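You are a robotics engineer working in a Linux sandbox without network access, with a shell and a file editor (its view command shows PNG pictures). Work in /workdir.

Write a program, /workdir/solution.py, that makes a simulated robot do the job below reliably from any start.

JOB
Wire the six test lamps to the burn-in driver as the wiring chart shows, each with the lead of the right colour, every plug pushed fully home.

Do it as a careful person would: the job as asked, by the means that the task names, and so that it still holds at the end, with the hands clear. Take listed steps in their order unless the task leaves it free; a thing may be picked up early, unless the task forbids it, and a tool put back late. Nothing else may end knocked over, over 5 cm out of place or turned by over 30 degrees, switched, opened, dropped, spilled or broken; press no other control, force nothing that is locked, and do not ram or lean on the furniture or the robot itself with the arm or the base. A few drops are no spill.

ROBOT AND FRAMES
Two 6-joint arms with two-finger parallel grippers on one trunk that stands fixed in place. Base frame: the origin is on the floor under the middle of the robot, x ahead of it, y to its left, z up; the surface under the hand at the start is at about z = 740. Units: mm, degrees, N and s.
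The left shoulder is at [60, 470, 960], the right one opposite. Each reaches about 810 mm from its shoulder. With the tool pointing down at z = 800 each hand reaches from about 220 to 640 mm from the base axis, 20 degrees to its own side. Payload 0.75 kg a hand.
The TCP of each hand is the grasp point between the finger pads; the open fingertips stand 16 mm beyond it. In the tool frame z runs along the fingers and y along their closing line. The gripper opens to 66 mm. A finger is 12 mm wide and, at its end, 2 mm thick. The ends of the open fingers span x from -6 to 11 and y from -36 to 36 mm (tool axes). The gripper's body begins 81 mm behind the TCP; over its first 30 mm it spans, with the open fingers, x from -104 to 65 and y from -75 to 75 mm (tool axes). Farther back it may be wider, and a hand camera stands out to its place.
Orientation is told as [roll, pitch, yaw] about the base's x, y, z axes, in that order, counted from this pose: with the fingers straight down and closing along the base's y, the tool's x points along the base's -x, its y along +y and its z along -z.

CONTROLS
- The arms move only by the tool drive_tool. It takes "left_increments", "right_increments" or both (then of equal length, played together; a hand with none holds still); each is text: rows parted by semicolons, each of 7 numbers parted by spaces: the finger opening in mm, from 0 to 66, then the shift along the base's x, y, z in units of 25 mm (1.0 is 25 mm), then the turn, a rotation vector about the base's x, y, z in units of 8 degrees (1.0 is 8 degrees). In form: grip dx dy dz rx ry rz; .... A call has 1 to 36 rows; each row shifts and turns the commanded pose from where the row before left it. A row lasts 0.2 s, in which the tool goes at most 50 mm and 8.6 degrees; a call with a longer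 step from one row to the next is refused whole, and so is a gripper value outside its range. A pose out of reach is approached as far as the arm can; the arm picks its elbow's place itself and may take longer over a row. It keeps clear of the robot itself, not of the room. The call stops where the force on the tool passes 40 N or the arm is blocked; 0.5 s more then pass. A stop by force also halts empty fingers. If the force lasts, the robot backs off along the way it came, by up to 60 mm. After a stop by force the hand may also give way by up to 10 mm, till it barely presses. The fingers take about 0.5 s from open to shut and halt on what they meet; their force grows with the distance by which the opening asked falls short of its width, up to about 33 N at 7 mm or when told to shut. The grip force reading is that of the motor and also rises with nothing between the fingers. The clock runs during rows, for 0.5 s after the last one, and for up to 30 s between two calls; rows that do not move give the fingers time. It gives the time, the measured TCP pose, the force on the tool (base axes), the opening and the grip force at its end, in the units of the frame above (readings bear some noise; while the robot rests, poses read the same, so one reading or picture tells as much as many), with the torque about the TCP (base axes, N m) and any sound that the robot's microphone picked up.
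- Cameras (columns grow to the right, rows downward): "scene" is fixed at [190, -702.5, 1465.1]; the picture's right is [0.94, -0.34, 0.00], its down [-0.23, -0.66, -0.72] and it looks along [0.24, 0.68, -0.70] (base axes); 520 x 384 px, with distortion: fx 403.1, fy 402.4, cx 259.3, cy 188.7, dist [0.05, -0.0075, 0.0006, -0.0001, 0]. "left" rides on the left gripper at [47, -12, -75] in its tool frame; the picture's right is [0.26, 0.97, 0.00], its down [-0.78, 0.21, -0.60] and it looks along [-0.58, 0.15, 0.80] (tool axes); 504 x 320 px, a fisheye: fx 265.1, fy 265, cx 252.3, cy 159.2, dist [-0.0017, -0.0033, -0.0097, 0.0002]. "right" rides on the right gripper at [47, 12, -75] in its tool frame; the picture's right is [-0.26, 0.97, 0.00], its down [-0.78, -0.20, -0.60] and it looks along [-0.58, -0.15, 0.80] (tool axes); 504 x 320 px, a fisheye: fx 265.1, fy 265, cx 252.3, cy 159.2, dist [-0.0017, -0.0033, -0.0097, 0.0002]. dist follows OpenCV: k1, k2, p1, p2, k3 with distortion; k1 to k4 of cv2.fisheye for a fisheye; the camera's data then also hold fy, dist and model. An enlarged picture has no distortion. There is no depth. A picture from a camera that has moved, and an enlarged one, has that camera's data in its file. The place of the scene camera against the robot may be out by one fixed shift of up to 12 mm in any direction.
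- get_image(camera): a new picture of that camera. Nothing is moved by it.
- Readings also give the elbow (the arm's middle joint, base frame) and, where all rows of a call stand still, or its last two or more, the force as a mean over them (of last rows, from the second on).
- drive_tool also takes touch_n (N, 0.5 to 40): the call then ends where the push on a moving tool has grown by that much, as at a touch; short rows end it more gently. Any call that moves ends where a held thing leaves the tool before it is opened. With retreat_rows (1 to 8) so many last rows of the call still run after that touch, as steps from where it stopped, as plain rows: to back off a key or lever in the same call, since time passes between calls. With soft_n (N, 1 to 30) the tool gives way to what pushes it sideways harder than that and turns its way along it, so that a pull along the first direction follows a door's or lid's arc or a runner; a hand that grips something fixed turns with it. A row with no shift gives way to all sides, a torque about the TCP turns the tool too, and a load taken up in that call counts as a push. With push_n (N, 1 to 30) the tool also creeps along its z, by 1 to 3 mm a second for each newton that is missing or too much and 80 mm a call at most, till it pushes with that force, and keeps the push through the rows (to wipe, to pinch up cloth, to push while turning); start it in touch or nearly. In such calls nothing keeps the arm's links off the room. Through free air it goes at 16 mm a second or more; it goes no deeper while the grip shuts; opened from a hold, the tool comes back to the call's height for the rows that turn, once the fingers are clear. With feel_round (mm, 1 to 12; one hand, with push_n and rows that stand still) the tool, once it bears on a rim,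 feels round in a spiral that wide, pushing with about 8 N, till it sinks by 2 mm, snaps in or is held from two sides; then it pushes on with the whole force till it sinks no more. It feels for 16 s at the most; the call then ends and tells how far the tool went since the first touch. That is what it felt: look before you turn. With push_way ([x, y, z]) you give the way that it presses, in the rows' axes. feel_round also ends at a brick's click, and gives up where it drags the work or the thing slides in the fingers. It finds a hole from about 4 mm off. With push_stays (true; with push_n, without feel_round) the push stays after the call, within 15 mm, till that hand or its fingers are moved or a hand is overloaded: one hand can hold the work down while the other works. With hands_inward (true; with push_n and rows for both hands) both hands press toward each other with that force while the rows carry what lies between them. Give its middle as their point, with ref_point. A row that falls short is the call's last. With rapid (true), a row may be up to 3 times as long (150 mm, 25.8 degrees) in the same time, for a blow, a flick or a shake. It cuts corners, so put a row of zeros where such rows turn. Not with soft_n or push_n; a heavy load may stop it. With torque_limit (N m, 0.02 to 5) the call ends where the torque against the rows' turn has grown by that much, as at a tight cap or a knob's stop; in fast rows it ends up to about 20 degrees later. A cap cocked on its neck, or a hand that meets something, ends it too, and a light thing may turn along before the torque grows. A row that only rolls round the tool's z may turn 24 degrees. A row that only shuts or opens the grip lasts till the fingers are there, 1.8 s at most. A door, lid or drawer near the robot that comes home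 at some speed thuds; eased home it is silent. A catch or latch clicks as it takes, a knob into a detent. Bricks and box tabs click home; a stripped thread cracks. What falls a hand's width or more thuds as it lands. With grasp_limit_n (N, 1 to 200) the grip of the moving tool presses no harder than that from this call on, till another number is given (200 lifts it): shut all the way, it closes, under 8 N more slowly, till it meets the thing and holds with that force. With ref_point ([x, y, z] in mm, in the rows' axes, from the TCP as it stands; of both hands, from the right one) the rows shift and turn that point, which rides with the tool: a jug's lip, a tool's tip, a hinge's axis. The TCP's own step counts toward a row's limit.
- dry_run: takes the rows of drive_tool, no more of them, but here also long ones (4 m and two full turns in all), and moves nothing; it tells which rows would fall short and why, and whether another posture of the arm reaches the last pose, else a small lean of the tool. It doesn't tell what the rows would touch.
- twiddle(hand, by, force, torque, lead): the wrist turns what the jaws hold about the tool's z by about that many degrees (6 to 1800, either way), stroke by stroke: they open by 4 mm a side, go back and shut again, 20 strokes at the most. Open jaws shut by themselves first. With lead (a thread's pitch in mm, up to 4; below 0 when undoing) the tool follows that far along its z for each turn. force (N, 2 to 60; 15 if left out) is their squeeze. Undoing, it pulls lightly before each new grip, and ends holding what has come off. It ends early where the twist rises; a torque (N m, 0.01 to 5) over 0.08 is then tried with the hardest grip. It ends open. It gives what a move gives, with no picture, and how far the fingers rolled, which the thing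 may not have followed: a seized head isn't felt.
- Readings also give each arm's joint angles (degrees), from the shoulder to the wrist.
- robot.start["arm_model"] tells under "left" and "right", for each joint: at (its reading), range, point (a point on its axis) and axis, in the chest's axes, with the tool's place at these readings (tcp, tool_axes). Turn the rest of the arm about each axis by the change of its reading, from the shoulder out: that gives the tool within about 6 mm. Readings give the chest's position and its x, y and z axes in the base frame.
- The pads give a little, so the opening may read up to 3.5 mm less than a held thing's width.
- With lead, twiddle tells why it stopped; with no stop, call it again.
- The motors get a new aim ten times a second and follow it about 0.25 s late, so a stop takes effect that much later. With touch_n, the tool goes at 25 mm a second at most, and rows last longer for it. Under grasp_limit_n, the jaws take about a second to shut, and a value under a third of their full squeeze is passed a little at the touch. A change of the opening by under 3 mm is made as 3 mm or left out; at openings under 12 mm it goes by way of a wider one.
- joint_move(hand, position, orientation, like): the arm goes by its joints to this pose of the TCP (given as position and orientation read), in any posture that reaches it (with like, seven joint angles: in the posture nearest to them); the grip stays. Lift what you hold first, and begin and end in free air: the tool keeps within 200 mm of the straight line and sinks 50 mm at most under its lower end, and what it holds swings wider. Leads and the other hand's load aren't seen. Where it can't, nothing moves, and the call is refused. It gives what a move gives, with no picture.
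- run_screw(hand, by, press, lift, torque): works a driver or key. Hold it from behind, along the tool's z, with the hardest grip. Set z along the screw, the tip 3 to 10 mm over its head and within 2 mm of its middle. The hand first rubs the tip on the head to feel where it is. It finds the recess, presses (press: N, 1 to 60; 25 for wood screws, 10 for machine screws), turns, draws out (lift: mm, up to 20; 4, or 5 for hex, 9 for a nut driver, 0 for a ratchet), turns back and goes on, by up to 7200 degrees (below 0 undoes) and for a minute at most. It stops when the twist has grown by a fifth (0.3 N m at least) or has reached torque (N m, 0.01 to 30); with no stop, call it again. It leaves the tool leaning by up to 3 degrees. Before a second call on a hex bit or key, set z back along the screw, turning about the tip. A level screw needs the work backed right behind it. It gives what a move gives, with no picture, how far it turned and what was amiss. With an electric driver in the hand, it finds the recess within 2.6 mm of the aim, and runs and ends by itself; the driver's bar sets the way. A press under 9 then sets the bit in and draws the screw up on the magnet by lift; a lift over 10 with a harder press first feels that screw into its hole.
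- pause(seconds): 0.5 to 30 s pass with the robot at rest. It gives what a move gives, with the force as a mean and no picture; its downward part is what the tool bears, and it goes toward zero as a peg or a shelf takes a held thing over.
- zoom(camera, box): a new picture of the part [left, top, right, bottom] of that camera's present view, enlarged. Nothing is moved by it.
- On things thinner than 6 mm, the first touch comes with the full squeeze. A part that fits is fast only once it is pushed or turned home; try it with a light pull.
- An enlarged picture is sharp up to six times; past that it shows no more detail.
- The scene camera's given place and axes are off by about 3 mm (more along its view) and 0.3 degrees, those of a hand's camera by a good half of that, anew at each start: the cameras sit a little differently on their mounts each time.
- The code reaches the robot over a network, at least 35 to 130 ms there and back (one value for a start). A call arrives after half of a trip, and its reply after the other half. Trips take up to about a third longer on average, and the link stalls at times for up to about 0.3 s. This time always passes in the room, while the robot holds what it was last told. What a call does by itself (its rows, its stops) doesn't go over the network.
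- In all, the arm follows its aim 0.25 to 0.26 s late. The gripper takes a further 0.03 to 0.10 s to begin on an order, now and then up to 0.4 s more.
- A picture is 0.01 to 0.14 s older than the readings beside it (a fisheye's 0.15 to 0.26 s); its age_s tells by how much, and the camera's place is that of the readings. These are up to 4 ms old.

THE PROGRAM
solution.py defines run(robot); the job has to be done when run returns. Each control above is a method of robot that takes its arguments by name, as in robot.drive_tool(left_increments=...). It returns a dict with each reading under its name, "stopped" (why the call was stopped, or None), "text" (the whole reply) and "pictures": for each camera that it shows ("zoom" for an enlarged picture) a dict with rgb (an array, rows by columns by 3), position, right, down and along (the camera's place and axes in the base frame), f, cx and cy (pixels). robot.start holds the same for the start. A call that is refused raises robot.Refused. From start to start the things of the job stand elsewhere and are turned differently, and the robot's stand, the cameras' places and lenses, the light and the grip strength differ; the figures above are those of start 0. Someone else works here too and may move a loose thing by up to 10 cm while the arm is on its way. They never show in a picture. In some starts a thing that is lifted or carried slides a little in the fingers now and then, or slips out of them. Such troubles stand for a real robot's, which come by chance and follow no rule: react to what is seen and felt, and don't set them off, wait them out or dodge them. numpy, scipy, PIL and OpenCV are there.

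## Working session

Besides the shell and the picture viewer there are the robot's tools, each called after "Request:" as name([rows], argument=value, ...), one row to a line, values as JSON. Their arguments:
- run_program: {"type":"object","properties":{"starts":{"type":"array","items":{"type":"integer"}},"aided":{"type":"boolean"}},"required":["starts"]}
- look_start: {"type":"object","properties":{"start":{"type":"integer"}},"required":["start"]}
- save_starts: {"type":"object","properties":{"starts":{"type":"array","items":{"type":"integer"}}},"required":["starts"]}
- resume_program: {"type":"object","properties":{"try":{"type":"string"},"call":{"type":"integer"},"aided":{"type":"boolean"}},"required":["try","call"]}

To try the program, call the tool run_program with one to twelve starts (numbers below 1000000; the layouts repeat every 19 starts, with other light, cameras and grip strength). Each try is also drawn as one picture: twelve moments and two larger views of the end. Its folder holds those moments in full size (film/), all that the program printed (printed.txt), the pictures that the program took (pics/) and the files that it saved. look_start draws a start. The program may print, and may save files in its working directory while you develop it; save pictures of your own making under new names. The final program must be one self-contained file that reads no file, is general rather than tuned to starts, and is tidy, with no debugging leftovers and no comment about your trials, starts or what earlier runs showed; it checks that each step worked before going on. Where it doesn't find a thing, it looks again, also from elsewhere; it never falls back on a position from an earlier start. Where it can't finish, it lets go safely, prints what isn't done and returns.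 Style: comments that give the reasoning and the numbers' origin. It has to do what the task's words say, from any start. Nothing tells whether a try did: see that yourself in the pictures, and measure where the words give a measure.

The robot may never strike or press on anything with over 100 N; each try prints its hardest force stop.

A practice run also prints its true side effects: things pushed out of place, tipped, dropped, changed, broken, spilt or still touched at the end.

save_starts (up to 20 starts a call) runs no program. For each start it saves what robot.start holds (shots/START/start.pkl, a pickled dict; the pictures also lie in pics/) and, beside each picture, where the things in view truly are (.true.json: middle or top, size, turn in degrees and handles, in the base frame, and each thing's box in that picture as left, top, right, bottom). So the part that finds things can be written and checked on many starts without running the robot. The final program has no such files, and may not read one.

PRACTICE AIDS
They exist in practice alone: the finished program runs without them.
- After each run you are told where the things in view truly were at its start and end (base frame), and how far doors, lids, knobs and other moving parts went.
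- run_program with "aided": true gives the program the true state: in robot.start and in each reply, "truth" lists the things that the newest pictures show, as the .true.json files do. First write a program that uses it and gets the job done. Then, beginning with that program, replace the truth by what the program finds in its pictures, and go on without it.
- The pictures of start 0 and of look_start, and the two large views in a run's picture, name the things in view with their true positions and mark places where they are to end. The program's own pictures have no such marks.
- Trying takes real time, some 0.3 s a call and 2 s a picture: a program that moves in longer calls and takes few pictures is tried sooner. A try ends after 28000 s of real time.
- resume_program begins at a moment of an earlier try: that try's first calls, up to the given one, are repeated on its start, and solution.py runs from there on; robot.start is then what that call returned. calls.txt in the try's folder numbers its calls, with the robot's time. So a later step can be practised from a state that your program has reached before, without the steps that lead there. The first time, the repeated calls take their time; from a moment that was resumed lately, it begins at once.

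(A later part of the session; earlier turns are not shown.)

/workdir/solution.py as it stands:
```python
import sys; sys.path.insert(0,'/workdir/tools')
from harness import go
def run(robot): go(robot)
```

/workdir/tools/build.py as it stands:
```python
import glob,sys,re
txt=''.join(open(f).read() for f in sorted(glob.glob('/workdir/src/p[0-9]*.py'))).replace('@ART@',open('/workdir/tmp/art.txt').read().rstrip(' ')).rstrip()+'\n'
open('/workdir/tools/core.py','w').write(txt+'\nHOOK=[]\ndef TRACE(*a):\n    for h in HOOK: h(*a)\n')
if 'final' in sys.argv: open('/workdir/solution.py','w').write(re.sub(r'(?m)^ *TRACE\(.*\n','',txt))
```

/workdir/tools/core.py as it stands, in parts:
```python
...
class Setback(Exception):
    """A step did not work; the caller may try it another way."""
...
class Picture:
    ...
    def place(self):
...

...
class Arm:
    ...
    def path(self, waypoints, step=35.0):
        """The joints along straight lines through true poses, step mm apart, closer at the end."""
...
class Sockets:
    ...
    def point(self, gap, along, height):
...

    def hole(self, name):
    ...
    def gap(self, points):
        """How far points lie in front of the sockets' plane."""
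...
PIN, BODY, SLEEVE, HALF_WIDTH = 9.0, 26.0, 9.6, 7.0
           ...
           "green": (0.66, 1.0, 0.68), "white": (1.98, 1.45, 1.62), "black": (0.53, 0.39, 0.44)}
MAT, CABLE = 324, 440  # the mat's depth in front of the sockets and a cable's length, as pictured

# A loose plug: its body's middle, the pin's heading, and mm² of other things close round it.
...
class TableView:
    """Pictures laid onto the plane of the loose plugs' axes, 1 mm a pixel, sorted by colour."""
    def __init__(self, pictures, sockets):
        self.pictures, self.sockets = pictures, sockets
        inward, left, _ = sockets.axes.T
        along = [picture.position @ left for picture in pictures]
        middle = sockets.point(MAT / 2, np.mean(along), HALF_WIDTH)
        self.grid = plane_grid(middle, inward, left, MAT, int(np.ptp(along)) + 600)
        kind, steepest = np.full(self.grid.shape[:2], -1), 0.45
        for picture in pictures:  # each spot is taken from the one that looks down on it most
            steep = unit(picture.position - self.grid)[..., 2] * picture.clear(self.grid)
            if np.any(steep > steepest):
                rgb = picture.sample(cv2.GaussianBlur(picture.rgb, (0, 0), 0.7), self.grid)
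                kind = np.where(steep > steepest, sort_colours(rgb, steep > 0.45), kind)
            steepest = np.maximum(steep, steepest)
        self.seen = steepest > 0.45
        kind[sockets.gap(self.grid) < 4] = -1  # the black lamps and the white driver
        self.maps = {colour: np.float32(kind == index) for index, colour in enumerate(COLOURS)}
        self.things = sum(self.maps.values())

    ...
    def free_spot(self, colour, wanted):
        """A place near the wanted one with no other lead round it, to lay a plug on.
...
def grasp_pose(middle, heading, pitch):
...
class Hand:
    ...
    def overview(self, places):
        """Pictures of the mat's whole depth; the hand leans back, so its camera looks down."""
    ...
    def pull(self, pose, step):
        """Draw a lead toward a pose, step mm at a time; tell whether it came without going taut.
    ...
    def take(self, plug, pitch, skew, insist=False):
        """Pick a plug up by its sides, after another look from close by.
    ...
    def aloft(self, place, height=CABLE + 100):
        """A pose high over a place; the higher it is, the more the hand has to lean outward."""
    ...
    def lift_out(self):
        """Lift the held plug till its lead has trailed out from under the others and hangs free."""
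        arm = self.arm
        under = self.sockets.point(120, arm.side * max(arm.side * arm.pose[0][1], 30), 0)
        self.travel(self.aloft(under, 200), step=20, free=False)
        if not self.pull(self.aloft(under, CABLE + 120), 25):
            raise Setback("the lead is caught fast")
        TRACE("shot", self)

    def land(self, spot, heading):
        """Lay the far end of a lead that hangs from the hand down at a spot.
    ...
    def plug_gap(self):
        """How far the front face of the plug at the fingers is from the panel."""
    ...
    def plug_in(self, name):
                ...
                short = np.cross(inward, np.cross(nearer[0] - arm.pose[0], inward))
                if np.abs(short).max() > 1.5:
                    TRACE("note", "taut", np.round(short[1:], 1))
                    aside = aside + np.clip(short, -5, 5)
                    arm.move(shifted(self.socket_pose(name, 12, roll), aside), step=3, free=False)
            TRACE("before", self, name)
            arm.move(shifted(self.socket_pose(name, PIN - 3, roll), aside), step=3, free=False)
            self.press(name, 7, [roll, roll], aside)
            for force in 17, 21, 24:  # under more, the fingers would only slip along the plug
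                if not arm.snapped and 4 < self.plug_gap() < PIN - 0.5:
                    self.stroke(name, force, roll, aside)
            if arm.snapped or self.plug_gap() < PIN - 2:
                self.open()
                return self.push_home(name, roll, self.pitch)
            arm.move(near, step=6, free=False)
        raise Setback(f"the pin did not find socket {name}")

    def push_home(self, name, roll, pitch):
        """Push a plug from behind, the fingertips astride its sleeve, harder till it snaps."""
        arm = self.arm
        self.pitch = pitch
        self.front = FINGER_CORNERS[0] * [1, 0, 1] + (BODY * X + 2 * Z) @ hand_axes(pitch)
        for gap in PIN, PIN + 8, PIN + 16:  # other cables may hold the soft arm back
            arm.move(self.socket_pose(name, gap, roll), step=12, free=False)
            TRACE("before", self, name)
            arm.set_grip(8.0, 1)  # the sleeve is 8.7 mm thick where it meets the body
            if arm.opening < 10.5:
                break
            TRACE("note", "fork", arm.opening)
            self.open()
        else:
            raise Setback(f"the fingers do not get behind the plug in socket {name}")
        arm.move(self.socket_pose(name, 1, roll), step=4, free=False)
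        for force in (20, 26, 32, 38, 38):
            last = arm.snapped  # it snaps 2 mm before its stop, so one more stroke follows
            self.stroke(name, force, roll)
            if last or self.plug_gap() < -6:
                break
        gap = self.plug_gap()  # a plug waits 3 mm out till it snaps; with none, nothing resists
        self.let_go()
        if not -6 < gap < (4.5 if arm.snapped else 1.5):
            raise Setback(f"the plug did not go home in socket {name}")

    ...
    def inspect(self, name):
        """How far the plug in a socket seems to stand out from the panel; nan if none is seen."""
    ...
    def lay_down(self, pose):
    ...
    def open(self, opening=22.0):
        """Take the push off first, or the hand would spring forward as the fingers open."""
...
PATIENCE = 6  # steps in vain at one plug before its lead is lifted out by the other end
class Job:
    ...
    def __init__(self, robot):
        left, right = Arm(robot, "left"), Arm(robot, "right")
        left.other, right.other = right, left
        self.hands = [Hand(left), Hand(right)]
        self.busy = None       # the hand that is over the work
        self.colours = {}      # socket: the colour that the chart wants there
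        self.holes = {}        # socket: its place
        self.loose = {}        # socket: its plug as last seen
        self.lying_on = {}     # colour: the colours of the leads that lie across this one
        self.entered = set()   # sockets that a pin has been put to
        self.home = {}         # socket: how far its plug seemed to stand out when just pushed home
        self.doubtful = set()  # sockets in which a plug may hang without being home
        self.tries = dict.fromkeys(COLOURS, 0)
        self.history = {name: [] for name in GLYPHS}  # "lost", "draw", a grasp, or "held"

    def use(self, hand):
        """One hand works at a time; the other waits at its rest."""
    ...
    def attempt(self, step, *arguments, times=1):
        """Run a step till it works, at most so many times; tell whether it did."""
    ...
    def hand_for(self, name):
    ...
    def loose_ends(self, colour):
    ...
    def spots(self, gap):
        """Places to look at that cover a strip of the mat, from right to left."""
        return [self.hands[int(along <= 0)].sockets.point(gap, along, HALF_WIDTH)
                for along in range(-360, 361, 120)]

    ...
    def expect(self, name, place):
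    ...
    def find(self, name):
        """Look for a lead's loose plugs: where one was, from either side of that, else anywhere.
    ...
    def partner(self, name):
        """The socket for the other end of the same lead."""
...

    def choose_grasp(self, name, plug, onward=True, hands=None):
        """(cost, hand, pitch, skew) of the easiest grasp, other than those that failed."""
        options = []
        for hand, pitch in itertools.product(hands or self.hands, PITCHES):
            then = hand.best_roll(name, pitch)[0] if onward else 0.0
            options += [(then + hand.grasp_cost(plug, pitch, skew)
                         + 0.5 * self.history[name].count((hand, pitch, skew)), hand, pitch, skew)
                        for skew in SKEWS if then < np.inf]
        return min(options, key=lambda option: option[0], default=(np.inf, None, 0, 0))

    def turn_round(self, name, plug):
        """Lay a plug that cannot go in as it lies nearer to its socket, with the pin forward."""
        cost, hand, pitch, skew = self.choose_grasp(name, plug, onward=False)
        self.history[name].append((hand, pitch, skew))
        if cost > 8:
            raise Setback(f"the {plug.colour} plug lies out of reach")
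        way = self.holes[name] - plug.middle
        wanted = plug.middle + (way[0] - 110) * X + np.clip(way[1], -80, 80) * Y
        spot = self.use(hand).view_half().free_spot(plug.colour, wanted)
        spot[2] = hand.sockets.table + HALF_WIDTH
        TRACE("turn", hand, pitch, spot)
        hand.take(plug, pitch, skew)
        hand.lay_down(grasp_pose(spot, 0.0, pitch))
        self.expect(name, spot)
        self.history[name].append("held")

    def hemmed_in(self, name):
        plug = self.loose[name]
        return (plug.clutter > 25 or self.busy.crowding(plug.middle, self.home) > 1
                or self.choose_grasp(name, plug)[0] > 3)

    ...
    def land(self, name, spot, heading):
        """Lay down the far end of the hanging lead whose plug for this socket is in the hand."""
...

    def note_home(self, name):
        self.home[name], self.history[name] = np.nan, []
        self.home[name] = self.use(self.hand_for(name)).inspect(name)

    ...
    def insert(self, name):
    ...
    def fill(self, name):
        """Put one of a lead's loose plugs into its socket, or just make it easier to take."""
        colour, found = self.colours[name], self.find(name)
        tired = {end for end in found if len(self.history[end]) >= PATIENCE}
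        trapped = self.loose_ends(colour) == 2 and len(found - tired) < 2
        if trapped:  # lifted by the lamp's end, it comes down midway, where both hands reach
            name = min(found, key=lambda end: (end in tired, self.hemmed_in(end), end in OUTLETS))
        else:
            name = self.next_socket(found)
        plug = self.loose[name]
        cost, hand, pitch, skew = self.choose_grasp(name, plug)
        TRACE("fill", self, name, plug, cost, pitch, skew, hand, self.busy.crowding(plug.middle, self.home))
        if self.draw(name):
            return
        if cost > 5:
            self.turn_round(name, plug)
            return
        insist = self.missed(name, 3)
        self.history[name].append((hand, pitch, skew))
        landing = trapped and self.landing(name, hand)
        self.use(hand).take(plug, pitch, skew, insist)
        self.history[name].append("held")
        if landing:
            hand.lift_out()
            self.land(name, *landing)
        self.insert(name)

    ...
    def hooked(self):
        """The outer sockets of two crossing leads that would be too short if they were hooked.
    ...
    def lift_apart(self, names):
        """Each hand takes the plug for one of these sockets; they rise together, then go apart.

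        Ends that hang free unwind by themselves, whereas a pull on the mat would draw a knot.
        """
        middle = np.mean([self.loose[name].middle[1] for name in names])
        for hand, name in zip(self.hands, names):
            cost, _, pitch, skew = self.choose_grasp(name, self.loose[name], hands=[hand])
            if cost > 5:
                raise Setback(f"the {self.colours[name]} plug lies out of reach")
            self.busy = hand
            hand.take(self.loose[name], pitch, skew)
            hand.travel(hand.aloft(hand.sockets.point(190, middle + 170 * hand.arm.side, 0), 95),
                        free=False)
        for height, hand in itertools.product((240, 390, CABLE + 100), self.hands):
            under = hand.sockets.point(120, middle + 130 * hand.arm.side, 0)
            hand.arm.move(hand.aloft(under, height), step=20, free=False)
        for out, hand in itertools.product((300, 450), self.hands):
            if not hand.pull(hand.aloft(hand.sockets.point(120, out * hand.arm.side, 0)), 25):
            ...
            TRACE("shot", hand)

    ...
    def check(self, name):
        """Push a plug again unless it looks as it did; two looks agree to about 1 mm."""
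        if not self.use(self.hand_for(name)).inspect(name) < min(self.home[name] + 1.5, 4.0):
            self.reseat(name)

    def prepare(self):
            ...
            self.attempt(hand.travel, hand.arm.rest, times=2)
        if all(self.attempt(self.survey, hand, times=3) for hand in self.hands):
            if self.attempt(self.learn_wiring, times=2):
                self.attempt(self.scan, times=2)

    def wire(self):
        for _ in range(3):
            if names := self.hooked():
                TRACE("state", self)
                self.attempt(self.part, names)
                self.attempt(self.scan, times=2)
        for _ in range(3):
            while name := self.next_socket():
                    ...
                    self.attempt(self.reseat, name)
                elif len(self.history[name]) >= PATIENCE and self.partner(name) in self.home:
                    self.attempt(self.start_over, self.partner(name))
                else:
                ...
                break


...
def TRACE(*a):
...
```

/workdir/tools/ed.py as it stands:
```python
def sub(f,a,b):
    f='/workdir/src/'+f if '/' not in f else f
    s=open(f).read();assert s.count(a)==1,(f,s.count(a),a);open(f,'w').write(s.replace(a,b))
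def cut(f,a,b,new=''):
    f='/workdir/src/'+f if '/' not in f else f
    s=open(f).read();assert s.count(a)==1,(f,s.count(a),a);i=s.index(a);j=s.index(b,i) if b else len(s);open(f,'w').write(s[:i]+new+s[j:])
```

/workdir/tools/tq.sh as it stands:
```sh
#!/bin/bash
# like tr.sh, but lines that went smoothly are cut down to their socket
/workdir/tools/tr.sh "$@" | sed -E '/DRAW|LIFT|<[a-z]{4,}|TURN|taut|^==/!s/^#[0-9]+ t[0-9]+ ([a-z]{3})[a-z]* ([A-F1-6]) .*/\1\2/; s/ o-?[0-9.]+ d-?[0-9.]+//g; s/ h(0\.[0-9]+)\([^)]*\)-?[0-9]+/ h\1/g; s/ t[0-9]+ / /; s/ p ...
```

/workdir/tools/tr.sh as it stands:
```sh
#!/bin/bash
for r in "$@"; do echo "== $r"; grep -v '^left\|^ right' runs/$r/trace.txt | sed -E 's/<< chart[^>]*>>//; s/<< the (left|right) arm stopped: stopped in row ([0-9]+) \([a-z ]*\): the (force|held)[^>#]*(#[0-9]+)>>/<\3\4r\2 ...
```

```bash
cd /workdir && sed -i "s#f='/workdir/src/'+f if '/' not in f else f#f='/workdir/src/'+f.removesuffix('.py')+'.py' if '/' not in f else f#" tools/ed.py && python3 - <<'E'
import sys; sys.path.insert(0,'tools')
from ed import *
J='p7_job';H='p6_hand';P='p4_plug'
cut(J,'    def turn_round(self, name, plug):','    def hemmed_in',
'''    def lay_near(self, name, wanted, heading=0.0, hands=None):
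        """Pick a loose plug up and lay it on a bare piece of the mat, near a wanted place."""
        plug = self.loose[name]
        cost, hand, pitch, skew = self.choose_grasp(name, onward=False, hands=hands)
        self.history[name].append((hand, pitch, skew))
        if cost > 8:
            raise Setback(f"the {plug.colour} plug lies out of reach")
        side = hand.arm.side
        places = side * (max(side * wanted[1], 110) + np.array([90, 0, -90]))
        view = TableView(self.use(hand).overview(places), hand.sockets)
        spot = view.free_spot(plug.colour, wanted)
        TRACE("turn", hand, pitch, spot)
        hand.take(plug, pitch, skew)
        hand.lay_down(grasp_pose(spot, heading, pitch))
        self.expect(name, spot)
        self.history[name].append("held")

    def set_aside(self, hand):
        """Lay the outermost lead on a hand's side beyond the last socket, where nothing buries it.

        It would else end up under two or three wired cables, and a pull would knot it to them.
        """
        side = hand.arm.side
        last = max(side * hole[1] for hole in self.holes.values())
        outer = max(self.loose, key=lambda name: side * self.loose[name].middle[1])
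        for name, out in (outer, last + 115), (self.partner(outer), last + 55):
            if name in self.find(name) and side * self.loose[name].middle[1] < out - 20:
                self.lay_near(name, hand.sockets.point(110, side * out, 0), 15 * side, [hand])
                self.history[name] = []

''')
sub(J,'''    def choose_grasp(self, name, plug, onward=True, hands=None):
        """(cost, hand, pitch, skew) of the easiest grasp, other than those that failed."""
        options = []''','''    def choose_grasp(self, name, onward=True, hands=None):
        """(cost, hand, pitch, skew) of the easiest grasp, other than those that failed."""
        plug, options = self.loose[name], []''')
sub(J,'self.choose_grasp(name, plug)[0] > 3','self.choose_grasp(name)[0] > 3')
sub(J,'cost, hand, pitch, skew = self.choose_grasp(name, plug)','cost, hand, pitch, skew = self.choose_grasp(name)')
sub(J,'self.choose_grasp(name, self.loose[name], hands=[hand])','self.choose_grasp(name, hands=[hand])')
sub(J,'''        if cost > 5:
            self.turn_round(name, plug)
            return
''','''        if cost > 5:  # it cannot go in as it lies: lay it nearer, with the pin forward
            way = self.holes[name] - plug.middle
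            self.lay_near(name, plug.middle + (way[0] - 110) * X + np.clip(way[1], -80, 80) * Y)
            return
''')
sub(J,'''        trapped = self.loose_ends(colour) == 2 and len(found - tired) < 2
''','''        trapped = self.loose_ends(colour) == 2 > len(found - tired) and colour not in self.knotted
''')
sub(J,'''        if landing:
            hand.lift_out()
            self.land(name, *landing)
''','''        if landing:
            self.free(name, *landing)
''')
sub(J,'''        hand.lift_out()
        self.land(name, *landing)
''','''        self.free(name, *landing)
''')
sub(J,'''    def note_home(''','''    def free(self, name, spot, heading):
        """Lift a lead out by the held plug. If it is caught, more pulls would only knot it."""
        if self.busy.lift_out():
            self.land(name, spot, heading)
        else:
            print(f"the {self.colours[name]} lead is caught, and is wired as it lies")
            self.knotted.add(self.colours[name])

    def note_home(''')
sub(J,'''        self.tries = dict''','''        self.knotted = set()   # colours of the leads that would not lift out
        self.tries = dict''')
sub(J,'''                elif len(self.history[name]) >= PATIENCE and self.partner(name) in self.home:
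''','''                elif (len(self.history[name]) >= PATIENCE and self.partner(name) in self.home
                      and self.colours[name] not in self.knotted):
''')
sub(J,'''        if not self.use(self.hand_for(name)).inspect(name) < min(self.home[name] + 1.5, 4.0):''',
'''        if not self.use(self.hand_for(name)).inspect(name) < np.clip(self.home[name] + 1.5, 2, 4):''')
sub(J,'''    def wire(self):
        for _ in range(3):
            if names := self.hooked():
                TRACE("state", self)
                self.attempt(self.part, names)
                self.attempt(self.scan, times=2)
''','''    def sort_out(self):
        """While all leads are loose: make room at both ends of the row, and part hooked ones."""
        for hand in self.hands:
            TRACE("state", self)
            self.attempt(self.set_aside, hand, times=3)
        for _ in range(4):
            self.attempt(self.scan, times=2)
            if not (names := self.hooked()):
                break
            TRACE("state", self)
            self.attempt(self.part, names)

    def wire(self):
''')
sub(J,'''        if all(self.attempt(self.survey, hand, times=3) for hand in self.hands):
            if self.attempt(self.learn_wiring, times=2):
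                self.attempt(self.scan, times=2)
''','''        if (all(self.attempt(self.survey, hand, times=3) for hand in self.hands)
                and self.attempt(self.learn_wiring, times=2) and self.attempt(self.scan, times=2)):
            self.sort_out()
''')
sub(J,'range(-360, 361, 120)','range(-480, 481, 120)')
sub(H,'''        """Lift the held plug till its lead has trailed out from under the others and hangs free."""''',
'''        """Lift the held plug till its lead has trailed out and hangs free; tell if it did."""''')
sub(H,'''        if not self.pull(self.aloft(under, CABLE + 120), 25):
            raise Setback("the lead is caught fast")
        TRACE("shot", self)
''','''        return self.pull(self.aloft(under, CABLE + 120), 25)
''')
sub(H,'''            for force in 17, 21, 24:  # under more, the fingers would only slip along the plug
                if not arm.snapped and 4 < self.plug_gap() < PIN - 0.5:
''','''            for force, enough in (17, 0), (21, 3), (24, 4):  # under more, the fingers would slip
                if not arm.snapped and enough < self.plug_gap() < PIN - 0.5:
''')
sub(H,'''            if last or self.plug_gap() < -6:
''','''            if last or self.plug_gap() < (0.5 if force > 20 else -6):
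''')
sub(P,'''        self.seen = steepest > 0.45
        kind[sockets.gap(self.grid) < 4] = -1  # the black lamps and the white driver
''','''        self.seen = (steepest > 0.45) & (np.abs(self.grid @ left) < MAT_SIDE)
        kind[~self.seen | (sockets.gap(self.grid) < 4)] = -1  # black lamps and the white driver
''')
sub(P,'''MAT, CABLE = 324, 440  # the mat's depth in front of the sockets and a cable's length, as pictured
''','''# As pictured: the mat's depth in front of the sockets, its half width, and a cable's length.
MAT, MAT_SIDE, CABLE = 324, 595, 440
''')
E
python3 tools/build.py && python3 tools/undef.py tools/core.py
python3 - <<'E'
# eased gap of fork pushes that had not snapped but snapped later
import re,glob
L=[]
for f in glob.glob('/workdir/runs/0[23][0279]_start*/trace.txt'):
    for line in open(f):
        for seg in re.split(r' b\([^)]*\)',line):
            m=re.findall(r'F(\d+):(-?[\d.]+)(!?)S? F0:(-?[\d.]+)(!?)',seg)
            if m and m[0][0]=='20':
                sn=[bool(a[2] or a[4]) for a in m]
                if any(sn): L+=[(float(a[3]),a[0]) for a in m[:sn.index(True)]]
print(sorted(L)[:15],len(L))
E
```

```text
unused globals {'CORNERS', 'run'}
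long [1005, 1112, 1124, 1138, 1682]
[(1.3, '20'), (1.4, '20'), (1.5, '32'), (1.7, '20'), (1.7, '20'), (1.7, '20'), (1.7, '38'), (1.8, '32'), (1.9, '20'), (2.0, '20'), (2.0, '26'), (2.1, '26'), (2.3, '20'), (2.3, '20'), (2.4, '26')] 39
```

Request:
run_program(starts=[1900,1904,1905,1916,1917,1912], aided=true)

```text
start 1900: the program ran to its end; ended at 996 s after 728 calls; force stops 0; side effects: none; picture: runs/034_start1900/film.png
truly, at the start (base frame, mm): red lead middle [332.0, 166.0, 745.0]; red plug middle [446.0, 146.0, 747.0], turned -117.0 degrees; red plug middle [445.0, 91.0, 747.0], turned -116.0 degrees; yellow lead middle [291.0, 231.0, 744.0]; yellow plug middle [430.0, 257.0, 747.0], turned -90.0 degrees; yellow plug middle [395.0, 195.0, 747.0], turned -84.0 degrees; blue lead middle [348.0, 21.0, 743.0]; blue plug middle [473.0, 45.0, 747.0], turned -93.0 degrees; blue plug middle [470.0, -15.0, 747.0], turned -93.0 degrees; white lead middle [271.0, -367.0, 743.0]; white plug middle [387.0, -314.0, 747.0], turned -79.0 degrees; white plug middle [398.0, -374.0, 747.0], turned -79.0 degrees; green lead middle [358.0, -130.0, 743.0]; green plug middle [483.0, -103.0, 747.0], turned -91.0 degrees; green plug middle [480.0, -163.0, 747.0], turned -92.0 degrees; black lead middle [276.0, -220.0, 760.0]
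truly, at the end (base frame, mm): red lead middle [420.0, 94.0, 762.0]; red plug middle [517.0, 220.0, 785.0], turned -90.0 degrees; red plug middle [517.0, 50.0, 785.0], turned -90.0 degrees; yellow lead middle [412.0, 78.0, 770.0]; yellow plug middle [517.0, 140.0, 785.0], turned -90.0 degrees; yellow plug middle [517.0, 10.0, 785.0], turned -92.0 degrees; blue lead middle [433.0, 130.0, 769.0]; blue plug middle [517.0, 300.0, 785.0], turned -89.0 degrees; blue plug middle [517.0, -30.0, 785.0], turned -91.0 degrees; white lead middle [411.0, -195.0, 762.0]; white plug middle [517.0, -71.0, 785.0], turned -88.0 degrees; white plug middle [517.0, -320.0, 785.0], turned -90.0 degrees; green lead middle [421.0, -255.0, 762.0]; green plug middle [517.0, -111.0, 785.0], turned -88.0 degrees; green plug middle [517.0, -400.0, 785.0], turned -90.0 degrees; black lead middle [417.0, -187.0, 761.0]
#406 the right arm stopped: stopped in row 2 (right hand): the held thing left the tool; the commanded pose is now 
#729 All twelve plugs are home.
#729 t 995.7 real 1721 heard [] snaps 12

start 1904: the program ran to its end; ended at 929 s after 716 calls; force stops 0; side effects: none; picture: runs/034_start1904/film.png
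truly, at the start (base frame, mm): red lead middle [318.0, 196.0, 745.0]; red plug middle [434.0, 167.0, 747.0], turned -125.0 degrees; red plug middle [418.0, 107.0, 747.0], turned -124.0 degrees; yellow lead middle [324.0, 213.0, 744.0]; yellow plug middle [434.0, 279.0, 747.0], turned -75.0 degrees; yellow plug middle [444.0, 232.0, 747.0], turned -62.0 degrees; blue lead middle [274.0, -38.0, 743.0]; blue plug middle [390.0, 20.0, 747.0], turned -73.0 degrees; blue plug middle [395.0, -24.0, 747.0], turned -70.0 degrees; white lead middle [331.0, -401.0, 745.0]; white plug middle [433.0, -325.0, 747.0], turned 134.0 degrees; white plug middle [438.0, -373.0, 748.0], turned 89.0 degrees; green lead middle [349.0, -112.0, 743.0]; green plug middle [470.0, -76.0, 747.0], turned -82.0 degrees; green plug middle [474.0, -135.0, 747.0], turned -90.0 degrees; black lead middle [297.0, -259.0, 743.0]
truly, at the end (base frame, mm): red lead middle [421.0, 92.0, 762.0]; red plug middle [517.0, 220.0, 785.0], turned -90.0 degrees; yellow lead middle [413.0, 76.0, 770.0]; yellow plug middle [517.0, 10.0, 785.0], turned -90.0 degrees; blue lead middle [432.0, 129.0, 769.0]; blue plug middle [516.0, 299.0, 784.0], turned -89.0 degrees; white lead middle [421.0, -200.0, 778.0]; white plug middle [517.0, -320.0, 785.0], turned 89.0 degrees; green lead middle [420.0, -255.0, 765.0]; green plug middle [517.0, -110.0, 785.0], turned -89.0 degrees; green plug middle [517.0, -400.0, 785.0], turned -91.0 degrees; black lead middle [396.0, -196.0, 762.0]; black plug middle [517.0, -150.0, 785.0], turned -90.0 degrees; black plug middle [517.0, -240.0, 785.0], turned -90.0 degrees; red filter middle [410.0, 661.0, 746.0], turned -90.0 degrees; spot reflector middle [505.0, 661.0, 757.0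], turned -90.0 degrees
#717 All twelve plugs are home.
#717 t 928.6 real 1708 heard [] snaps 12

start 1905: the program ran to its end; ended at 952 s after 727 calls; force stops 0; side effects: none; picture: runs/034_start1905/film.png
truly, at the start (base frame, mm): red lead middle [279.0, 146.0, 744.0]; red plug middle [401.0, 121.0, 747.0], turned -113.0 degrees; red plug middle [384.0, 75.0, 747.0], turned -112.0 degrees; yellow lead middle [324.0, 199.0, 744.0]; yellow plug middle [442.0, 247.0, 747.0], turned -81.0 degrees; yellow plug middle [449.0, 189.0, 747.0], turned -84.0 degrees; blue lead middle [308.0, -42.0, 744.0]; blue plug middle [421.0, 16.0, 747.0], turned -71.0 degrees; blue plug middle [434.0, -36.0, 747.0], turned -77.0 degrees; white lead middle [310.0, -356.0, 743.0]; white plug middle [437.0, -356.0, 747.0], turned -104.0 degrees; white plug middle [423.0, -414.0, 747.0], turned -104.0 degrees; green lead middle [293.0, -118.0, 744.0]; green plug middle [415.0, -106.0, 747.0], turned -98.0 degrees; green plug middle [416.0, -162.0, 747.0], turned -101.0 degrees; black lead middle [323.0, -250.0, 743.0]
truly, at the end (base frame, mm): red lead middle [421.0, 92.0, 763.0]; red plug middle [517.0, 220.0, 785.0], turned -89.0 degrees; yellow lead middle [412.0, 77.0, 771.0]; yellow plug middle [517.0, 10.0, 785.0], turned -92.0 degrees; blue lead middle [434.0, 134.0, 767.0]; blue plug middle [517.0, 300.0, 785.0], turned -89.0 degrees; blue plug middle [516.0, -30.0, 785.0], turned -92.0 degrees; white lead middle [409.0, -200.0, 787.0]; white plug middle [516.0, -70.0, 784.0], turned -89.0 degrees; white plug middle [517.0, -320.0, 785.0], turned -90.0 degrees; green lead middle [421.0, -256.0, 762.0]; green plug middle [517.0, -400.0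, 785.0], turned -91.0 degrees; black lead middle [405.0, -204.0, 769.0]; red filter middle [410.0, 661.0, 746.0], turned -90.0 degrees; spot reflector middle [505.0, 661.0, 757.0], turned -90.0 degrees; blue filter middle [410.0, 743.0, 746.0], turned -90.0 degrees
#468 the left arm stopped: stopped in row 2 (left hand): the held thing left the tool; the commanded pose is now th
#489 the left arm stopped: stopped in row 2 (left hand): the held thing left the tool; the commanded pose is now th
#728 All twelve plugs are home.
#728 t 951.9 real 1872 heard [] snaps 12

start 1916: the program ran to its end; ended at 980 s after 756 calls; force stops 0; side effects: none; picture: runs/034_start1916/film.png
truly, at the start (base frame, mm): red lead middle [293.0, 131.0, 743.0]; red plug middle [416.0, 165.0, 747.0], turned -88.0 degrees; red plug middle [418.0, 105.0, 747.0], turned -88.0 degrees; yellow lead middle [266.0, 308.0, 743.0]; yellow plug middle [386.0, 267.0, 747.0], turned -122.0 degrees; yellow plug middle [354.0, 216.0, 747.0], turned -122.0 degrees; blue lead middle [356.0, 3.0, 743.0]; blue plug middle [482.0, 25.0, 747.0], turned -94.0 degrees; blue plug middle [478.0, -35.0, 747.0], turned -94.0 degrees; white lead middle [337.0, -350.0, 743.0]; white plug middle [463.0, -335.0, 747.0], turned -97.0 degrees; white plug middle [456.0, -394.0, 747.0], turned -97.0 degrees; green lead middle [358.0, -145.0, 744.0]; green plug middle [472.0, -103.0, 747.0], turned -83.0 degrees; green plug middle [487.0, -144.0, 747.0], turned -83.0 degrees; black lead middle [350.0, -177.0, 745.0]
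truly, at the end (base frame, mm): red lead middle [401.0, 133.0, 761.0]; red plug middle [517.0, 220.0, 785.0], turned -90.0 degrees; yellow lead middle [398.0, 72.0, 764.0]; yellow plug middle [517.0, 140.0, 785.0], turned -90.0 degrees; blue lead middle [433.0, 135.0, 764.0]; blue plug middle [517.0, 300.0, 785.0], turned -90.0 degrees; white lead middle [411.0, -197.0, 767.0]; white plug middle [517.0, -70.0, 785.0], turned -90.0 degrees; white plug middle [517.0, -320.0, 785.0], turned -90.0 degrees; green lead middle [431.0, -252.0, 772.0]; green plug middle [517.0, -110.0, 785.0], turned -90.0 degrees; green plug middle [517.0, -400.0, 785.0], turned 89.0 degrees; black lead middle [397.0, -194.0, 760.0]; black plug middle [517.0, -150.0, 785.0], turned -90.0 degrees; black plug middle [517.0, -240.0, 785.0], turned -90.0 degrees; red filter middle [410.0, 661.0, 746.0], turned -90.0 degrees
#522 the left arm stopped: stopped in row 1 (left hand): the held thing left the tool; the commanded pose is now th
#757 All twelve plugs are home.
#757 t 979.7 real 1696 heard [] snaps 12

start 1917: the program ran to its end; ended at 1070 s after 781 calls; force stops 0; side effects: none; picture: runs/034_start1917/film.png
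truly, at the start (base frame, mm): red lead middle [286.0, 128.0, 743.0]; red plug middle [413.0, 133.0, 747.0], turned -101.0 degrees; red plug middle [401.0, 74.0, 747.0], turned -101.0 degrees; yellow lead middle [321.0, 246.0, 743.0]; yellow plug middle [445.0, 274.0, 747.0], turned -91.0 degrees; yellow plug middle [444.0, 213.0, 747.0], turned -91.0 degrees; blue lead middle [292.0, -44.0, 744.0]; blue plug middle [400.0, 23.0, 747.0], turned -74.0 degrees; blue plug middle [419.0, -33.0, 747.0], turned -75.0 degrees; white lead middle [316.0, -368.0, 743.0]; white plug middle [443.0, -355.0, 747.0], turned -98.0 degrees; white plug middle [434.0, -414.0, 747.0], turned -98.0 degrees; green lead middle [294.0, -77.0, 744.0]; green plug middle [420.0, -79.0, 747.0], turned -106.0 degrees; green plug middle [407.0, -137.0, 747.0], turned -100.0 degrees; black lead middle [361.0, -189.0, 743.0]
truly, at the end (base frame, mm): red lead middle [400.0, 130.0, 762.0]; red plug middle [517.0, 220.0, 784.0], turned -89.0 degrees; red plug middle [516.0, 50.0, 785.0], turned -90.0 degrees; yellow lead middle [397.0, 73.0, 765.0]; yellow plug middle [517.0, 139.0, 785.0], turned -88.0 degrees; yellow plug middle [517.0, 10.0, 785.0], turned -90.0 degrees; blue lead middle [435.0, 130.0, 764.0]; blue plug middle [517.0, 300.0, 785.0], turned -89.0 degrees; white lead middle [411.0, -194.0, 766.0]; white plug middle [517.0, -320.0, 785.0], turned -90.0 degrees; green lead middle [419.0, -250.0, 763.0]; green plug middle [517.0, -400.0, 785.0], turned -90.0 degrees; black lead middle [402.0, -223.0, 760.0]; red filter middle [410.0, 661.0, 746.0], turned -90.0 degrees; spot reflector middle [505.0, 661.0, 757.0], turned -90.0 degrees; blue filter middle [410.0, 743.0, 746.0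], turned -90.0 degrees
#782 All twelve plugs are home.
#782 t 1070.4 real 1960 heard [] snaps 12

start 1912: the program ran to its end; ended at 907 s after 707 calls; force stops 0; side effects: none; picture: runs/034_start1912/film.png
truly, at the start (base frame, mm): red lead middle [288.0, 88.0, 744.0]; red plug middle [387.0, 165.0, 747.0], turned -66.0 degrees; red plug middle [415.0, 113.0, 747.0], turned -68.0 degrees; yellow lead middle [328.0, 260.0, 743.0]; yellow plug middle [447.0, 304.0, 747.0], turned -83.0 degrees; yellow plug middle [454.0, 244.0, 747.0], turned -83.0 degrees; blue lead middle [297.0, 23.0, 744.0]; blue plug middle [423.0, 41.0, 747.0], turned -93.0 degrees; blue plug middle [417.0, -19.0, 747.0], turned -96.0 degrees; white lead middle [289.0, -335.0, 744.0]; white plug middle [408.0, -337.0, 747.0], turned -107.0 degrees; white plug middle [410.0, -389.0, 747.0], turned -103.0 degrees; green lead middle [347.0, -89.0, 743.0]; green plug middle [472.0, -67.0, 747.0], turned -94.0 degrees; green plug middle [468.0, -127.0, 747.0], turned -94.0 degrees; black lead middle [322.0, -264.0, 744.0]
truly, at the end (base frame, mm): red lead middle [401.0, 131.0, 761.0]; red plug middle [517.0, 220.0, 785.0], turned -90.0 degrees; red plug middle [517.0, 50.0, 785.0], turned -91.0 degrees; yellow lead middle [397.0, 74.0, 764.0]; yellow plug middle [517.0, 140.0, 785.0], turned -91.0 degrees; yellow plug middle [516.0, 10.0, 784.0], turned -91.0 degrees; blue lead middle [433.0, 135.0, 764.0]; blue plug middle [517.0, 300.0, 785.0], turned -90.0 degrees; blue plug middle [517.0, -30.0, 785.0], turned -90.0 degrees; white lead middle [437.0, -189.0, 771.0]; white plug middle [517.0, -70.0, 785.0], turned -90.0 degrees; white plug middle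 [517.0, -320.0, 785.0], turned -91.0 degrees; green lead middle [421.0, -254.0, 763.0]; green plug middle [517.0, -110.0, 785.0], turned -89.0 degrees; green plug middle [517.0, -400.0, 785.0], turned -91.0 degrees; black lead middle [404.0, -167.0, 758.0]
#416 the fingers do not get down beside the blue plug
#708 All twelve plugs are home.
#708 t 906.9 real 1644 heard [] snaps 12
```

```bash
cd /workdir && tools/tq.sh 034_start1900 034_start1904 034_start1905 034_start1916 034_start1917 034_start1912 | sed -E 's/ DRAW n[0-9]+ c[0-9.]+ \([^)]*\)/ DRAW/; s/ p-?[0-9.]+ [0-9.]+ [0-9]+//g; s/ cr0\.[0-9]+//; s/ c[0-9.]+ cl/ cl/; s/TURN (l|r)[a-z]+ [0-9]+ \(([0-9]+)\.[0-9],(-?[0-9]+)[^)]*\)/T(\2,\3)/g' | cut -c1-250 | tr '\n' '|' | sed 's/==/\n==/g'
```

```text
== 034_start1900|#94 T(414,414) T(414,355) |#143 T(424,-506) T(424,-447) red (423,109,-46) (443,163,-50) <yel yel (408,408,32) (417,356,26) <red blu (464,-16,-2) (467,43,-2) gre (484,-98,0) (481,-158,-2) whi (425,-446,-18) bla (395,-|gre5 greF blu3 bluA bla6 #368 black D r (397,-283,-86) cl154 DRAW (-52,90) TIGHT 79 |#387 black D r (397,-281,-86) cl112 DRAW (-126,46) <held#406r2> |blaD whi4 #468 white E r (413,-349,-58) cl51 DRAW (-105,-0) |#505 white E r (337,-316,-70) cl47 DRAW (-22,-39) |#526 white E r (315,-351,-78) cl0 h0.77 taut [-1.9  0.3] F7:6.0 F17:-0.3! F20:-0.7 IE:0.4 [whi517] |redB red1 yelC yel2 
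== 034_start1904|#88 T(421,398) T(420,338) |#134 T(427,-501) T(426,-440) red (413,99,-30) (433,161,-30) <yel yel (409,393,36) (425,345,36) <red blu (389,25,18) (394,-18,20) gre (474,-128,0) (470,-68,10) whi (429,-441,6) bla (411,-1|greF gre5 blu3 bluA #321 black 6 r (414,-183,22) cl102 DRAW (-37,65) |redB red1 yelC yel2 blaD bla6 whi4 #589 white E r (385,-289,-78) cl125 DRAW (-34,-28) |#636 white E r (354,-291,-92) cl53 DRAW (-120,-0) |whiE 
== 034_start1905|#88 T(412,436) T(414,376) |#128 T(422,-498) T(421,-439) red (385,85,-36) (402,156,-46) <yel yel (390,419,42) (418,387,42) <red blu (428,-27,14) (415,23,20) <gre gre (410,-99,-6) (412,-155,-10) <blu whi (419,-441,-22|#194 blu(372,323,827) gre(368,-128,836) blu(363,301,826) gre(370,-252,833) blu(367,438,832) gre(371,-294,831) blu(361,441,833) gre(389,-460,829) LIFT [403.   7.] -30 h0.82 F7:5.4 F17:0.8 F20:-1.5! F26:-1.5 IA:0.5 [blu51|blu3 gre5 bla6 blaD #447 red B l (404,154,-46) cl80 DRAW (-13,73) <held#468r2> |#470 red B l (405,158,-44) cl67 DRAW (-13,73) <held#489r2> |#491 white 4 r (418,-440,-24) cl0 h0.72 taut [1.6 0.9] F7:6.3 F17:1.8 F20:0.1 F26:-1.5! I4:0.9 [whi516] |whiE redB red1 yelC #670 yellow 2 l (400,338,84) cl0 h0.82 taut [1.5 0.6] F7:7.4 F17:2.7 F20:-1.1! F26:-1.3 I2:0.0 [yel517] IA:0.4 [blu517] IB:0.7 [red517] IC:0.3 [yel517] I1:1.0 [red517] I2:-0.0 [yel517] I3:0.7 [blu516] I4:-0.0 [w|
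== 034_start1916|#88 T(424,429) T(425,369) |#137 T(426,-520) T(427,-461) red (427,113,2) (423,173,2) yel (422,430,14) (422,369,14) blu (488,-37,-4) (493,22,-2) gre (480,-105,6) (495,-146,8) <bla whi (429,-465,-30) bla (497,-206,-1|bla6 blaD #280 green F r (490,-112,0) cl12 h0.67 taut [-1.7 -0.3] F7:5.2 F17:0.3! F20:-0.9 IF:-0.2 [gre517] |#310 green 5 r (448,-152,52) cl80 DRAW (-46,-38) |gre5 blu3 #395 blue A l (490,32,0) cl0 h0.73 taut [ 1.7 -0. ] taut [-2.6 -0.2] taut [1.8 0.8] F7:6.0 F17:1.1 F20:-0.3! F26:-0.4 IA:0.0 [blu517] |whi4 whiE #503 red 1 l (428,113,2) cl48 DRAW (-37,-65) <held#522r1> |#524 red B l (424,172,2) cl28 DRAW (-37,65) |#549 red 1 l (421,112,4) cl89 DRAW (-30,-52) |#571 red B l (385,241,22) cl0 LIFT [399.  54.] -29 h0.80 F7:4.5 F17:1.5 F20:-0.2! F26:-0.6 IB:-0.1 [red517] |red1 yel2 yelC 
== 034_start1917|#88 T(419,417) T(419,356) |#128 T(411,-520) T(412,-459) red (401,74,-12) (413,133,-12) yel (413,411,30) (420,357,26) blu (394,22,16) (414,-34,14) <gre gre (401,-139,-10) (414,-80,-16) <blu whi (409,-461,-24) bla (4|#189 blu(394,4,1056) gre(386,126,1060) blu(400,62,997) gre(367,131,1178) blu(400,388,833) gre(409,-24,920) blu(423,322,851) gre(417,-311,851) LIFT [400.  -6.] -30 h0.79 F7:6.9 F17:3.7 F21:-0.4! F20:-0.8 IA:-0.1 [blu5|gre5 blu3 #372 red 1 l (402,74,-12) cl97 DRAW (-22,-39) |#396 black 6 r (476,-145,0) cl0 cr1.4 DRAW (-120,-0) |#427 red B l (414,133,-10) cl88 DRAW (-37,65) |#455 red 1 l (375,33,-24) cl0 LIFT [403. 241.] 30 h0.80 F7:5.0 F17:-0.7! F20:-0.5 I1:-0.5 [red516] |redB yel2 yelC #620 black D r (477,-206,4) cl0 h0.71 taut [-1.5  0.6] F7:6.0 F17:0.4! F20:-1.5 ID:0.2 |bla6 whi4 whiE 
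== 034_start1912|#88 T(420,396) T(418,336) |#128 T(430,-493) T(429,-433) red (409,105,22) (382,157,22) <blu yel (414,393,30) (419,337,24) blu (408,-27,-6) (416,32,-4) <red gre (471,-116,-2) (473,-56,-2) whi (434,-438,-36) <bla bla |greF gre5 bla6 #290 black D r (515,-264,30) cl0 cr1.7 DRAW (-68,57) |blaD blu3 #406 blue A l (420,34,-20) cl0 <fingers do not get down besi#416> |#418 blue A l (432,45,-8) cl0 DRAW (-42,-15) |bluA red1 #499 red B l (381,157,40) cl121 DRAW (-30,52) |redB whiE whi4 yel2 yelC |
```

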